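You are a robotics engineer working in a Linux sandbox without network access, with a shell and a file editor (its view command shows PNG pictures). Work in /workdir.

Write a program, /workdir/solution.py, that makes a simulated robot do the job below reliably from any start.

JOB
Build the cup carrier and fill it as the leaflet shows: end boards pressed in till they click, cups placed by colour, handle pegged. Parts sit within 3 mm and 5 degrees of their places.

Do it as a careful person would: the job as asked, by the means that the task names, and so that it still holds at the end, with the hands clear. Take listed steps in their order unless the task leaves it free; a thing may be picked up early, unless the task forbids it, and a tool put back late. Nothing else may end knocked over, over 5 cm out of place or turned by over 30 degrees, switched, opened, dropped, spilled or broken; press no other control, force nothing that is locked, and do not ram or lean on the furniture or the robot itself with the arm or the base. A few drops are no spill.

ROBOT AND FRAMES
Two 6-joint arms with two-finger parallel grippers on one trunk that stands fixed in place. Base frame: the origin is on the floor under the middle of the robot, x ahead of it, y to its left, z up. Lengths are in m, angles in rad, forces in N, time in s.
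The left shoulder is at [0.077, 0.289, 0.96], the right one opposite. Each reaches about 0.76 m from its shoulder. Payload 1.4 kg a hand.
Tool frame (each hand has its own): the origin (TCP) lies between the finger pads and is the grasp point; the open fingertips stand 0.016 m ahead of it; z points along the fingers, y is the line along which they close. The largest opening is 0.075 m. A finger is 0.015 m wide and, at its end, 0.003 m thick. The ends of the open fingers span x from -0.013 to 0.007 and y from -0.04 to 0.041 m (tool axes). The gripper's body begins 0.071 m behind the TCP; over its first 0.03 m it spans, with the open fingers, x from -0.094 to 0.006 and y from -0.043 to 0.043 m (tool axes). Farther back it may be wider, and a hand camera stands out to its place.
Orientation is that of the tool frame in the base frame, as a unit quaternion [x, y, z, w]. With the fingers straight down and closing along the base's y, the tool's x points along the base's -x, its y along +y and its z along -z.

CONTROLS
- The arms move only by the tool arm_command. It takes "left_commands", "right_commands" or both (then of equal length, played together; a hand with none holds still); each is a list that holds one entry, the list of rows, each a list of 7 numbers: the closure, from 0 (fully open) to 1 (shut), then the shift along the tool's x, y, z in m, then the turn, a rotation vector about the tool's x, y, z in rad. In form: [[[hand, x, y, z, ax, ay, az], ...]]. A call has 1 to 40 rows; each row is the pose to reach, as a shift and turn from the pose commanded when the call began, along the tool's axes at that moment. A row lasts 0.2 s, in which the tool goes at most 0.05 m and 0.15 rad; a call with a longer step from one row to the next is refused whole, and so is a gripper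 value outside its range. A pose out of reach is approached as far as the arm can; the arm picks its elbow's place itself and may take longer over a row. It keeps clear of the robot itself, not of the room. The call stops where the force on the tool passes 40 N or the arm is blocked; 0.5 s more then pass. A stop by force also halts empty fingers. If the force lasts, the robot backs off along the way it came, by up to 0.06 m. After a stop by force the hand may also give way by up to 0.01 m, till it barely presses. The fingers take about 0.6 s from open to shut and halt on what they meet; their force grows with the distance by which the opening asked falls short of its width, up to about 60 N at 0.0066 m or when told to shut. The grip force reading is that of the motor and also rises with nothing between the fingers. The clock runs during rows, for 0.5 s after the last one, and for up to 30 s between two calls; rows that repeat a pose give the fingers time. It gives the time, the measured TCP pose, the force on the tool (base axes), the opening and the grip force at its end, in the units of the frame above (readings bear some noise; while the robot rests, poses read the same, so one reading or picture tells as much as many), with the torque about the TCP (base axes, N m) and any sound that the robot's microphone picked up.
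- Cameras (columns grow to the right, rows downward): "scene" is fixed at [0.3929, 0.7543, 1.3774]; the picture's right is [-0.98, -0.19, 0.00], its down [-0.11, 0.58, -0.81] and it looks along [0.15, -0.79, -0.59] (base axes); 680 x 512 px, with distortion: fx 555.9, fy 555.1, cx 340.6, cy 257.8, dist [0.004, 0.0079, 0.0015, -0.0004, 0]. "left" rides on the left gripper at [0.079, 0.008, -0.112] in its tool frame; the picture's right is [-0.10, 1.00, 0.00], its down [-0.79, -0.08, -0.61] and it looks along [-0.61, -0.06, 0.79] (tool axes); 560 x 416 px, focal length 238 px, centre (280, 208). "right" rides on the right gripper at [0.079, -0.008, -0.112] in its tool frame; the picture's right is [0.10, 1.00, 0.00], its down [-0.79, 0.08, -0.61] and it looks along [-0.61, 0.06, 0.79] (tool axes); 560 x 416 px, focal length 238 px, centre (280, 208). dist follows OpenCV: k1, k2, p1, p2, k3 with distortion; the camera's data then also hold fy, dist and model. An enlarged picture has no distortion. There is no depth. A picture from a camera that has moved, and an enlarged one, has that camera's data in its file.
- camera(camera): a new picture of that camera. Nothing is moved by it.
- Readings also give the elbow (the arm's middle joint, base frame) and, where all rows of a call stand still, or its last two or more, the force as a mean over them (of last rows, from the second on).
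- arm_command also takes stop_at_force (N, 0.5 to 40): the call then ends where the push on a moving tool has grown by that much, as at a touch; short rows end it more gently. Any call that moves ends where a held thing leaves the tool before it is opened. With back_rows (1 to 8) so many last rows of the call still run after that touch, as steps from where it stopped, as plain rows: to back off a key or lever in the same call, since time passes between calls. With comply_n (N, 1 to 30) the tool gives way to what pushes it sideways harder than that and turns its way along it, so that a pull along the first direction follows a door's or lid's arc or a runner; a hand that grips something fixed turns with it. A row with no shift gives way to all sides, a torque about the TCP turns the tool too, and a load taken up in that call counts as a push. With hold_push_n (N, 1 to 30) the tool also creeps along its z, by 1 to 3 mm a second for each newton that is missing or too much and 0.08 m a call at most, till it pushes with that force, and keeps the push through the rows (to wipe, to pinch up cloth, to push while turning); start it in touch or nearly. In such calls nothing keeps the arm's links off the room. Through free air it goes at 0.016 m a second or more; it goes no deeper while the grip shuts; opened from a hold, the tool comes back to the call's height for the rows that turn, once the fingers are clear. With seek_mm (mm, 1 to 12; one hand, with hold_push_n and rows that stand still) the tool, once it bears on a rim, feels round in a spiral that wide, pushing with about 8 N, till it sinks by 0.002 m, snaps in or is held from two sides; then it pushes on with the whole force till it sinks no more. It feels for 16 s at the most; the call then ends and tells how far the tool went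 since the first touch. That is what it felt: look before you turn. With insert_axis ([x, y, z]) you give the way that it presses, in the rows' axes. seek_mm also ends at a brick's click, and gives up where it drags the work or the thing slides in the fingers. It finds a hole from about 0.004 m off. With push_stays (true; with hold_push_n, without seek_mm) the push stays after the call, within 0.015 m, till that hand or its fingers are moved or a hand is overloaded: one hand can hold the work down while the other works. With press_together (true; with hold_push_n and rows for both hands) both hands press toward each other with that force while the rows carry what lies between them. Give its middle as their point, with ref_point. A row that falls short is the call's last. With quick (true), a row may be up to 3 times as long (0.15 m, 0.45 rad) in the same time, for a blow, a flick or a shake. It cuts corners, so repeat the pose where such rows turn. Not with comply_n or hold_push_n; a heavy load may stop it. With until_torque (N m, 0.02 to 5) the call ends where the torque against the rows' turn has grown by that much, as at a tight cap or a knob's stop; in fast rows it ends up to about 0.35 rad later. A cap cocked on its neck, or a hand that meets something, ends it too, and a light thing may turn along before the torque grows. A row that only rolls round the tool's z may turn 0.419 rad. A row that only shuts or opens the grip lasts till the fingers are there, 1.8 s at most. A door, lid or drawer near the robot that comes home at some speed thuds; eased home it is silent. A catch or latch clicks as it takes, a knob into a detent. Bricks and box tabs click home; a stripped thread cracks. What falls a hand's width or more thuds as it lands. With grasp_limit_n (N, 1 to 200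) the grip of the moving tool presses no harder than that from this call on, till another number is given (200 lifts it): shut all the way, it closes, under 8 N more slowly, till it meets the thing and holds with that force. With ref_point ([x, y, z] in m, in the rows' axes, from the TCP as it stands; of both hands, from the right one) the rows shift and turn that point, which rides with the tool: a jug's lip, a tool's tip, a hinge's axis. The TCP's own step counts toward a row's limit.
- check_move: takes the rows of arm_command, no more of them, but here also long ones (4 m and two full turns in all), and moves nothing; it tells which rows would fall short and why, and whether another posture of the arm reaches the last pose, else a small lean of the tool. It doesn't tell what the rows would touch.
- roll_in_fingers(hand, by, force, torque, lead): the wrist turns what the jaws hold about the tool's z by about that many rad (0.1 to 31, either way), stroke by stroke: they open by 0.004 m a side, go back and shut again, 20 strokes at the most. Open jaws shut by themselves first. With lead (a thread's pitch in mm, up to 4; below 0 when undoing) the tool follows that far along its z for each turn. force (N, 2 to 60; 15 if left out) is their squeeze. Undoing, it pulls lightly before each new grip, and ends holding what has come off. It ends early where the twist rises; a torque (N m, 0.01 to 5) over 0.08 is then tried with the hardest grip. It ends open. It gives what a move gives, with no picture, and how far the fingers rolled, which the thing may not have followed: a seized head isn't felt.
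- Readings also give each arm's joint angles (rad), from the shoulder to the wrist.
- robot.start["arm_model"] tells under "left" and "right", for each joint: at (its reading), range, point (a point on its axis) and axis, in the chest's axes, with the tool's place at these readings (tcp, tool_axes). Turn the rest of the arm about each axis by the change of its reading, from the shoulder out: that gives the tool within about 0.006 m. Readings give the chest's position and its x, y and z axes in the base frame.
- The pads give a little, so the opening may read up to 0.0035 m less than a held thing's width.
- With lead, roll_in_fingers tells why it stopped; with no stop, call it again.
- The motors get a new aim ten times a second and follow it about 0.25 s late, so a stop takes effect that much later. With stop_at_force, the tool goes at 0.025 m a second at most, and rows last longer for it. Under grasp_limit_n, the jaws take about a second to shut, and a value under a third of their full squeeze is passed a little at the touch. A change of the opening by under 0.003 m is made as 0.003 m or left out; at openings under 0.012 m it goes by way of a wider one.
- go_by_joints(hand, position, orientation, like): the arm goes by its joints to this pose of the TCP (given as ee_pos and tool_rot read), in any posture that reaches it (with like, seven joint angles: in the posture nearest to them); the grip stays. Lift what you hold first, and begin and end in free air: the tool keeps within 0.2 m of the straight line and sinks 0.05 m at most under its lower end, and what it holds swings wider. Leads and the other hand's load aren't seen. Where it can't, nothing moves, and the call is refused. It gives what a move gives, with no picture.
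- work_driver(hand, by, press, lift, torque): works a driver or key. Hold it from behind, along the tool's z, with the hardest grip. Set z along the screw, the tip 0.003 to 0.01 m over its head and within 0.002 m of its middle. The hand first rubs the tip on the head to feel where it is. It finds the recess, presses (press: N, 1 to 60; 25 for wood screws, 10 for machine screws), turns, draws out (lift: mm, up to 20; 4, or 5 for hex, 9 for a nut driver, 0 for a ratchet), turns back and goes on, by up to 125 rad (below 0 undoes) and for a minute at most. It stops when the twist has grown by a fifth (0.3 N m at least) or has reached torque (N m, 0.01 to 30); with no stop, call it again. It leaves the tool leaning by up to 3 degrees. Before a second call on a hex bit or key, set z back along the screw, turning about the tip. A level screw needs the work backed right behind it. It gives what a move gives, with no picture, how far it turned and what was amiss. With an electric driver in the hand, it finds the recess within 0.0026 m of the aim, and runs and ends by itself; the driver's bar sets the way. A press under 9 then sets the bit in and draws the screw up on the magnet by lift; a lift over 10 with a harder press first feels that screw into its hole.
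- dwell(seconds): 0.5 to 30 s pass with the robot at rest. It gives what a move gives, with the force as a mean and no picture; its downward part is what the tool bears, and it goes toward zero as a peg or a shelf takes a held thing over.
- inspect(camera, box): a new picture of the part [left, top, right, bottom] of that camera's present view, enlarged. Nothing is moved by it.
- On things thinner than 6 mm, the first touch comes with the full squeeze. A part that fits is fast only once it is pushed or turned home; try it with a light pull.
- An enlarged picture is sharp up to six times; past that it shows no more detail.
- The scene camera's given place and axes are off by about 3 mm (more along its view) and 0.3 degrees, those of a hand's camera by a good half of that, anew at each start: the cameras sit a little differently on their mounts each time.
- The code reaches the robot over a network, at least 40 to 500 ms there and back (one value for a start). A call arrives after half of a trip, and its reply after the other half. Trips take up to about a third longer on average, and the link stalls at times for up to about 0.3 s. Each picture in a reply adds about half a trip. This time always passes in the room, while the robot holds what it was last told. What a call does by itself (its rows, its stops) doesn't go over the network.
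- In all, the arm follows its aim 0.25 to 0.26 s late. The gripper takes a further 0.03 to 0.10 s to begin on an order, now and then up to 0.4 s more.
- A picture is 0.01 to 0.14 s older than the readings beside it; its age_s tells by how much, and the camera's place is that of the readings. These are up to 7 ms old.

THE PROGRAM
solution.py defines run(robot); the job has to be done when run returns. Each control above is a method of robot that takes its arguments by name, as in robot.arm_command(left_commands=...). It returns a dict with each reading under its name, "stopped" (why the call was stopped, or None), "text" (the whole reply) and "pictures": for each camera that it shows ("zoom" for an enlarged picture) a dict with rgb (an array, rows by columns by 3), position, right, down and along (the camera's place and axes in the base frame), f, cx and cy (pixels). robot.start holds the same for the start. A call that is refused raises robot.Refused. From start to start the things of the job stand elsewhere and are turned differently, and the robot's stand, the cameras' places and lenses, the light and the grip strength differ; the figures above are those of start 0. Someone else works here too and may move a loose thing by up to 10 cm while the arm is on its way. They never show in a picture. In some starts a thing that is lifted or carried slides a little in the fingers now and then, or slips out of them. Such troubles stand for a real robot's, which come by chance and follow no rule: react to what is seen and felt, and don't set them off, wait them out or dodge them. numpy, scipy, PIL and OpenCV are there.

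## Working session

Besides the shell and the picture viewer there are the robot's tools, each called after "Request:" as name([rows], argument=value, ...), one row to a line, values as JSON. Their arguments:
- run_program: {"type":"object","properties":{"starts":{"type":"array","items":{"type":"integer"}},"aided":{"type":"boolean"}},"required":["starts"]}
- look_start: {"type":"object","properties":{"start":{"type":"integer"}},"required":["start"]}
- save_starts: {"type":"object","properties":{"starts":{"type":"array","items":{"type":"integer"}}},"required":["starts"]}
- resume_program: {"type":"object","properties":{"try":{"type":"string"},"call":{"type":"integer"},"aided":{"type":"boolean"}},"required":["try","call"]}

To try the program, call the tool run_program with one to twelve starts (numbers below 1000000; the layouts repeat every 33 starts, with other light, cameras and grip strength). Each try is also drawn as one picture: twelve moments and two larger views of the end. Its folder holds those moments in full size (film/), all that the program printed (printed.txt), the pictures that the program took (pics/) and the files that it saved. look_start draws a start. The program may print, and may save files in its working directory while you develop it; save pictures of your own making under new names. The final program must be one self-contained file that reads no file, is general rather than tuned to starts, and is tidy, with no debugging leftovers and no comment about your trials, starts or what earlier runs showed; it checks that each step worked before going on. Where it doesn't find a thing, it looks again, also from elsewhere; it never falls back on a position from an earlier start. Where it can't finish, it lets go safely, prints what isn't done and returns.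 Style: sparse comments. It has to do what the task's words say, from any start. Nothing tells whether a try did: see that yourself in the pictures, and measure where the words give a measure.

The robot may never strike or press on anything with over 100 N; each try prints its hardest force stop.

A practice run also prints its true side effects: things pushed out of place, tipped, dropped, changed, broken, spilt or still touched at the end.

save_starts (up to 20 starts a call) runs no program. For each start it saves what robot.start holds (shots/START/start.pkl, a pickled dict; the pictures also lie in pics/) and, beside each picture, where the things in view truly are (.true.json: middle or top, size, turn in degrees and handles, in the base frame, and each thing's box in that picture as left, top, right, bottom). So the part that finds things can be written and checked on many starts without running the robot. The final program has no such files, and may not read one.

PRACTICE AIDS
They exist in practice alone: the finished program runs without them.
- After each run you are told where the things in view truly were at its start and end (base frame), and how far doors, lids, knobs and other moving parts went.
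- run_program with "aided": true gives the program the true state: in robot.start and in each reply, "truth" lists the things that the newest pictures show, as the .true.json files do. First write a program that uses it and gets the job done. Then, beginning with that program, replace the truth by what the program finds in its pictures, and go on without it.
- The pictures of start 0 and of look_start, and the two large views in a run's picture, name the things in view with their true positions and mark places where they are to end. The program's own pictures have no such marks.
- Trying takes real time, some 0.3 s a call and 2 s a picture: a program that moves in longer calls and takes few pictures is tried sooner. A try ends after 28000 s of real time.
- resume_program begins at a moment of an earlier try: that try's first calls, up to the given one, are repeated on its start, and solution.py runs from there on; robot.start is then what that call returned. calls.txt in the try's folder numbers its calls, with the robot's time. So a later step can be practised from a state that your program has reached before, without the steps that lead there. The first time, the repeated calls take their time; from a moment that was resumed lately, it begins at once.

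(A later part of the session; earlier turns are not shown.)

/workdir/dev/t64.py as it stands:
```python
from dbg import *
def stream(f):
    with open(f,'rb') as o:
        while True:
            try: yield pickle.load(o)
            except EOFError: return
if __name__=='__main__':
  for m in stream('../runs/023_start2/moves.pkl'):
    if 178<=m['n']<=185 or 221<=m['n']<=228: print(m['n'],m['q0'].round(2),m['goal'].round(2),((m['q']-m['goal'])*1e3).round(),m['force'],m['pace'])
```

```bash
cd /workdir; du -sh runs; wc -l dev/src/*; cd dev; OMP_NUM_THREADS=1 python t74.py 035
```

```text
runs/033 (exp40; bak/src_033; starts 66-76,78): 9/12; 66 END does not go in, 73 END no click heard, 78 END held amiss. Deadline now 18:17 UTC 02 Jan
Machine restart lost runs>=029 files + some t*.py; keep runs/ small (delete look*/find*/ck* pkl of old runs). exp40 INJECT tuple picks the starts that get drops
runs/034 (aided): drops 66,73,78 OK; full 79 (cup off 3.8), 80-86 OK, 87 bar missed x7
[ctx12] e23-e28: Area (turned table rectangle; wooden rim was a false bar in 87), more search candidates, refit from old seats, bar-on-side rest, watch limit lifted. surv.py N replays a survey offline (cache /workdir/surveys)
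7.4G	runs
   109 dev/src/a_geom.py
   155 dev/src/b_shapes.py
   281 dev/src/c_vision.py
    57 dev/src/d_kin.py
   258 dev/src/e_find.py
   198 dev/src/f_hand.py
    76 dev/src/g_survey.py
    77 dev/src/h_stock.py
    79 dev/src/i_space.py
   200 dev/src/j_grasps.py
   280 dev/src/k_cell.py
   450 dev/src/l_handling.py
   556 dev/src/m_job.py
  2776 total
035_start88 g2.0/1.7 g1.7/1.3 w1.1/1.1 w1.4/1.4 b1.4/0.8 b0.4/0.3 bar0.9/0.8 peg1.7/1.1t1 peg0.3/0.6
035_start89 g2.1/1.9 g1.0/0.8 w0.9/1.1 w0.9/1.2 b0.1/0.2 b1.9/1.4 bar1.4/1.5 peg0.8/0.9t3 peg2.1/1.7t3
035_start90 g1.1/1.4 g2.1/2.2 w2.0/1.8 w1.1/1.1 b1.6/1.6 b0.7/0.7 bar0.3/0.8 peg1.4/0.2t4 peg1.3/1.1t1
035_start91 g1.1/0.6 g1.2/1.2 w1.1/1.2 w1.4/0.9 b0.8/0.2 b0.6/0.6 bar0.4/0.2 peg0.9/0.3 peg0.6/0.4t2
035_start92 g1.0/1.6 g0.5/1.2 w1.5/1.1 w1.4/1.8 b0.4/0.0 b0.1/0.3 bar0.6/1.1 peg0.7/0.9 peg1.4/1.4t1
035_start93 g1.8/1.2 g0.8/0.9 w1.4/1.3 w1.5/0.9 b1.5/0.8 b1.8/1.6 bar1.7/1.6 peg2.0/2.2t2 peg1.3/1.5t2
035_start94 g1.2/0.8 g1.2/1.1 w1.2/1.3 w1.8/1.6 b0.9/0.6 b0.5/1.6 bar0.8/0.7 peg0.8/0.6 peg1.0/1.0
035_start95 g1.4/1.3 g1.5/1.9 w1.3/1.3 w1.3/1.0 b1.3/0.7 b1.0/1.0 bar1.9/1.4 peg0.9/1.3t3 peg1.9/1.4
035_start96 g1.8/2.0 g1.1/1.2 w0.2/0.2 w0.7/1.2 b1.0/0.1 b1.2/0.9 bar1.0/0.4 peg0.6/0.9t1
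035_start97 g1.5/1.9 g1.4/1.3 w1.5/1.0 w0.4/0.8 b1.3/1.2 b1.3/1.3 bar1.2/0.8 peg1.3/1.0t1 peg2.1/1.2t1
035_start98 g1.2/1.0 g1.0/0.4 w0.7/0.8 w0.6/0.6 b1.0/1.1 b1.4/1.0 bar1.2/0.6 peg1.5/1.1t3 peg0.8/0.6t2
035_start99 g1.0/1.0 g1.7/1.6 w1.0/1.0 w1.5/1.2 b1.0/1.0 b0.8/1.0 bar0.8/0.2 peg0.6/0.4 peg0.8/1.3
```

```bash
cd /workdir; tail -60 runs/035_start96/log.txt | cut -c1-220; ls runs/035_start96 | grep ck | tail -5
```

```text
722 1320s travel right [0, 1, 0]
724 1324s look [2.0] [0.84] 2 [-0.3  2.2  0.4 -0.1  0.3  0.1] [1.26, 1.26, 1.27] 0.85 [0.85]
726 1325s look [4.0] [0.87] 0 [-0.3 -0.3 -0.2  0.1  0.1  0. ] [1.3, 1.3, 1.3] 0.86 [0.86]
731 1331s at [-0.3  0.1 -1.  -0.2 -0.2  0. ]
732 1334s shut 0.0478 [-0.1  1.4 -0.3 -0.2 -0.2  0. ]
733 1336s travel right [1, 2, 1]
737 1343s look [3.7] [0.86] 1 [-0.3 -0.4 -0.6 -0.2 -0.   0.1] [1.28, 1.28, 1.28] 0.85 [0.85]
744 1353s look [4.0] [0.86] 1 [ 0.3  0.7 -0.9  0.1  0.  -0.1] [1.3, 1.3, 1.3] 0.86 [0.86]
744 1353s checkpoint
744 1353s PLAN peg right True 7.6 [-10.    0.   24.7   0.  122.    0. ] 0.02059914677407826 0.005865053490235422 [ 0.1854  0.5736  1.6225  0.6159  0.5669 -1.3418]
745 1358s travel right [0, 2, 1]
748 1366s look [1.7] [0.82] 3 [-0.2 -2.6 -1.1 -0.2  0.  -0.3] [1.24, 1.25, 1.25] 0.86 [0.86]
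750 1368s look [4.0] [0.86] 0 [ 0.5 -0.2 -0.3 -0.  -0.  -0. ] [1.29, 1.29, 1.29] 0.86 [0.86]
751 1370s at [ 1.3 -0.4 -1.7  0.2 -0.4  0.2]
752 1372s shut 0.0126 [ 1.7  0.2 -1.4  0.3  0.2  0.2]
753 1374s travel right [1, 2, 2]
756 1384s watch 1.6 1377 [ 0.1906 -0.0778 -0.1419]
756 1384s travel left [1, 2, 0]
760 1392s look [1.9, 3.0] [0.82, 0.85] 12 [ 1.1  0.9  2.4 -0.4  0.4  0.5] [-0.5  0.3  1.2 -0.2 -0.1  0.2] [1.23, 1.23, 1.23] 0.8 [0.74, 0.85]
760 1392s      seen [ 5.3  2.4 65.3  1.5  1.2 -0.2] [-0.8  0.6  0.7] [-0.9 -0.1  1.   0.1  0.3 -0.1]
763 1396s look [2.6, 4.0] [0.83, 0.83] 8 [-1.1 -0.1  0.4 -0.   0.1  0. ] [ 0.1 -0.5 -0.1 -0.   0.1  0. ] [1.22, 1.22, 1.22] 0.78 [0.75, 0.81]
763 1396s      seen [ 1.4  0.3 28.7  0.3  0.5 -0. ] [ 1.1 -0.1  1. ] [-0.8 -0.   1.1  0.1  0.4 -0.1]
764 1398s      in [ 0.1  0.6 21.3 -0.  -0.1 -0. ] [0.5 0.1 1.6]
765 1401s      shaken [ 0.   1.1 17.3  0.1 -0.2  0. ] [ 1.3 -0.9  2.8]
767 1401s look [2.9, 4.0] [0.82, 0.83] 8 [-0.4 -0.4 -0.5  0.2 -0.  -0.2] [ 0.1  0.2 -0.1  0.   0.  -0. ] [1.2, 1.21, 1.2] 0.76 [0.73, 0.79]
767 1401s      seen [ 0.5  0.2 17.9 -0.  -0.1  0. ] [ 1.3 -0.9  2.8] [-0.9 -0.1  1.2  0.1  0.5  0. ]
771 1404s look [2.9, 4.0] [0.82, 0.83] 7 [ 0.2  0.   0.1 -0.  -0.   0. ] [ 0.  -0.1  0.1  0.  -0.  -0. ] [1.2, 1.21, 1.2] 0.76 [0.74, 0.79]
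771 1404s      seen [ 0.5  0.3 17.9 -0.2 -0.2  0.2] [-1.6  0.  -1.1] [-0.9 -0.1  1.1  0.1  0.4 -0. ]
776 1409s look [2.7, 4.0] [0.83, 0.83] 45 [-0.7  0.1  0.4 -0.   0.  -0.1] [ 0.1 -0.6 -0.5  0.1 -0.   0.1] [1.22, 1.23, 1.22] 0.81 [0.82, 0.8]
776 1409s      seen [ 0.4  0.3 17.7 -0.1 -0.3  0. ] [ 0.2  0.3 -0.7] [0. 0. 0. 0. 0. 0.]
776 1409s SITS peg 0.01767643993888025
776 1409s checkpoint
776 1409s travel left [0, 1, 0]
778 1416s travel right [0, 2, 1]
780 1421s watch 4.5 1434 [ 0.2813 -0.0629 -0.083 ]
780 1421s travel left [0, 1, 0]
783 1428s look [4.0, 4.0] [0.81, 0.81] 49 [ 0.2  1.3 -0.4  0.3  0.1  0. ] [-0.5  0.1  1.2 -0.4  0.   0.1] [1.19, 1.19, 1.19] 0.78 [0.78, 0.78]
783 1428s      seen [-0.1  0.4 17.6 -0.4 -0.5 -0. ] [2.4 0.4 0.1] [0. 0. 0. 0. 0. 0.]
785 1432s at [-1.  -0.4 -1.5  0.  -0.4  0. ]
786 1434s shut 0.0126 [ 0.  -0.2 -0.1 -0.  -0.4  0. ]
788 1434s look [3.7, 4.0] [0.8, 0.83] 11 [-0.4 -0.2  0.8 -0.2 -0.   0.1] [ 0.6 -0.4 -0.6 -0.1  0.   0.2] [1.18, 1.18, 1.18] 0.73 [0.67, 0.85]
788 1434s      seen [ 0.1  0.5 18.2 -0.7 -0.8  0.1] [-0.8 -0.2  0.5] [ 1.3 -0.2 -1.3  0.3 -0.4 -0.1]
790 1438s      step [-0.3  0.9 16.3  0.1 -0.5  0.1] [-1.7 -0.7  4.1] 4 [0. 0. 0.]
791 1438s      step [ 0.4  0.7 13.5  0.1 -0.5  0.1] [-2.5 -0.5  3.7] 4 [ 0.187  -0.3507  0.    ]
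792 1439s      step [ 0.1  0.4 12.5  0.2 -0.5  0.1] [-0.5 -0.2  5.5] 4 [ 0.1269 -0.6303  0.    ]
793 1440s      step [ 0.5  0.7  9.2  0.3 -0.3  0.2] [-3.  -1.1  5.5] 6 [ 0.174  -0.7532  0.    ]
795 1440s look [4.0, 4.0] [0.82, 0.81] 10 [-0.2 -0.1 -1.8  0.1 -0.1 -0. ] [ 0.3  0.4  0.9  0.   0.1 -0.1] [1.18, 1.18, 1.18] 0.73 [0.69, 0.84]
795 1440s      seen [ 0.1  0.1 10.4  0.7 -0.4 -0. ] [-3.  -1.1  5.5] [ 0.8 -0.1 -0.5 -0.1 -0.6  0.1]
796 1442s      step [ 0.5  1.   4.   0.6 -0.2  0. ] [-1.6 -1.4  3.5] 6 [ 0.1453 -0.9608  0.    ]
797 1444s      step [-0.7  0.2 -0.3  0.6 -0.3 -0.2] [-3.4 -2.1  6.3] 6 [-0.1873 -1.3142  0.    ]
801 1446s look [4.0, 4.0] [0.83, 0.81] 9 [ 0.3 -0.   1.3 -0.2  0.2 -0.2] [-0.   0.  -0.4  0.1  0.1  0.3] [1.18, 1.18, 1.18] 0.73 [0.7, 0.82]
801 1446s      seen [ 0.1  0.2  0.  -0.3 -0.5 -0. ] [-1.1 -0.3  0.4] [ 0.7 -0.1 -0.5 -0.  -0.5  0. ]
806 1452s look [4.0, 4.0] [0.8, 0.81] 14 [ 0.3 -0.6 -0.7  0.2 -0.2 -0. ] [-0.4  0.1 -0.9 -0.2  0.2  0.1] [1.2, 1.19, 1.2] 0.79 [0.78, 0.81]
806 1452s      seen [ 0.1  0.2 -0.2  0.1 -0.8  0. ] [ 1.6  1.  -0.2] [0. 0. 0. 0. 0. 0.]
806 1452s SITS peg 0.0005766202771521751
806 1452s checkpoint
806 1452s SALVAGE peg inf None
806 1452s travel left [0, 1, 0]
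807 1460s travel right [0, 1, 0]
808 1466s end 2018 313
ck0667.pkl
ck0721.pkl
ck0744.pkl
ck0776.pkl
ck0806.pkl
```

```bash
cd /workdir
for d in runs/035_start*; do case $d in *96|*97|*90) ;; *) rm -f $d/look*.pkl $d/look*.jpg $d/find*.pkl; rm -rf $d/pics;; esac; done; du -sh runs; du -sh runs/* | sort -h | tail -8; grep -n "PLAN\|SALVAGE\|DRAG\|RELAY\|RAKE\|NUDGE\|CLEAR" runs/035_start96/log.txt | cut -c1-200; cat runs/035_start96/printed.txt | tail
```

```text
4.6G	runs
291M	runs/034_start87
297M	runs/034_start79
298M	runs/035_start97
307M	runs/034_start83
321M	runs/034_start86
328M	runs/034_start84
355M	runs/035_start90
449M	runs/034_start80
33:56 103s PLAN long slat left True 3.2 [ -2.    0.   44.9   0.  170.    0. ] 0.013672781892277287 0.020001388348651315 [0.4686 1.1112 0.9071 0.9832 1.6199 0.254 ]
70:105 211s PLAN long slat left True 3.3 [  0.8   0.   44.    0.  180.    0. ] 0.013729867168677209 0.020000549852395418 [ 0.7949  1.0589  1.0236  1.082   1.5818 -0.4635]
96:138 265s PLAN long slat left True 3.5 [ -2.    0.   44.9   0.  170.    0. ] 0.013707495476607826 0.02002393657285152 [ 0.6581  1.0401  1.0464  0.9474  1.4699 -0.5934]
122:169 314s PLAN cross slat left True 5.2 [-35.5   0.   43.5   0.  175.    0. ] 0.013008408054738858 0.01312989723554977 [0.6151 0.8834 1.3222 0.9109 1.6546 0.9226]
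149:202 364s PLAN cross slat left False 7.9 [-65.8   0.   37.9   0.  135.    0. ] 0.010602901505628719 0.03 [-0.3073  0.4801  2.4504 -0.5389  1.6145  0.0672]
160:223 410s PLAN cross slat left True 3.8 [-31.7   0.   38.2   0.  162.    0. ] 0.0226804211229776 0.01110483673346549 [0.7499 0.9874 1.1376 0.8842 1.8593 1.0347]
189:259 472s PLAN end board left True 4.1 [  -0.    -2.8  120.3 -116.4  116.4   20.5] 0.010868415226461193 0.03 [ 0.4788  0.5268  1.6504  0.7525  1.332  -0.7482]
222:301 550s PLAN end board left True 4.1 [  -0.    -2.7  119.4 -104.1  104.1   37.9] 0.03 0.023651647500487344 [ 0.6632  0.8484  1.2161  0.5043  1.1905 -0.4708]
259:347 639s PLAN blue cup right True 3.2 [ -2.2   0.   72.    0.  180.    0. ] 0.03 0.01384632565995351 [ 0.676   0.8083  1.3311  0.942   1.5583 -1.2483]
300:393 732s PLAN green cup right True 4.0 [ -4.5   0.   72.9   0.  146.    0. ] 0.03 0.01097577466203528 [ 0.7736  0.6389  1.6932  0.2279  1.2654 -0.5392]
337:438 826s PLAN green cup right True 4.8 [ -3.2   0.   73.    0.  168.    0. ] 0.02975983292028982 0.006243604492048133 [ 0.559   0.9834  0.989   0.9561  1.4072 -0.8278]
367:473 888s PLAN white cup right True 2.4 [ -3.2   0.   73.    0.  168.    0. ] 0.03 0.013869424572848484 [ 0.7297  0.8069  1.3101  0.8277  1.3972 -0.9218]
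396:510 964s PLAN white cup right True 4.2 [ -4.    0.   73.3   0.  157.    0. ] 0.03 0.007883458694750786 [ 0.646   0.8614  1.2386  0.6086  1.3916 -0.4575]
450:579 1073s PLAN blue cup right True 9.3 [  -1.3    0.    72.7   -0.  -168.    -0. ] 0.03 0.005738438977595769 [0.6524 1.0899 0.8581 1.0652 1.3777 1.8739]
503:648 1198s PLAN handle bar right False 7.0 [-116.4    0.    11.3    0.   145.     0. ] 0.022499999657806247 0.022499999999999853 [0.417  0.5932 2.1178 0.0546 2.1102 0.9486]
513:667 1228s PLAN handle bar left True 5.0 [-117.7    0.    10.7    0.   138.     0. ] 0.022433518255760166 0.006613603208579896 [ 0.2991  0.3087  2.0078  0.4012  0.9897 -0.8111]
561:721 1315s PLAN peg right False 15.2 [-11.4   4.3   0.5  80.9  46.7  46.7] 0.007791471244933968 0.02160519746013223 [-0.0717  0.7492  1.75    0.2668  1.5927  0.0267]
571:744 1353s PLAN peg right True 7.6 [-10.    0.   24.7   0.  122.    0. ] 0.02059914677407826 0.005865053490235422 [ 0.1854  0.5736  1.6225  0.6159  0.5669 -1.3418]
618:806 1452s SALVAGE peg inf None
giving up: the peg is out of reach
not put in: peg
```

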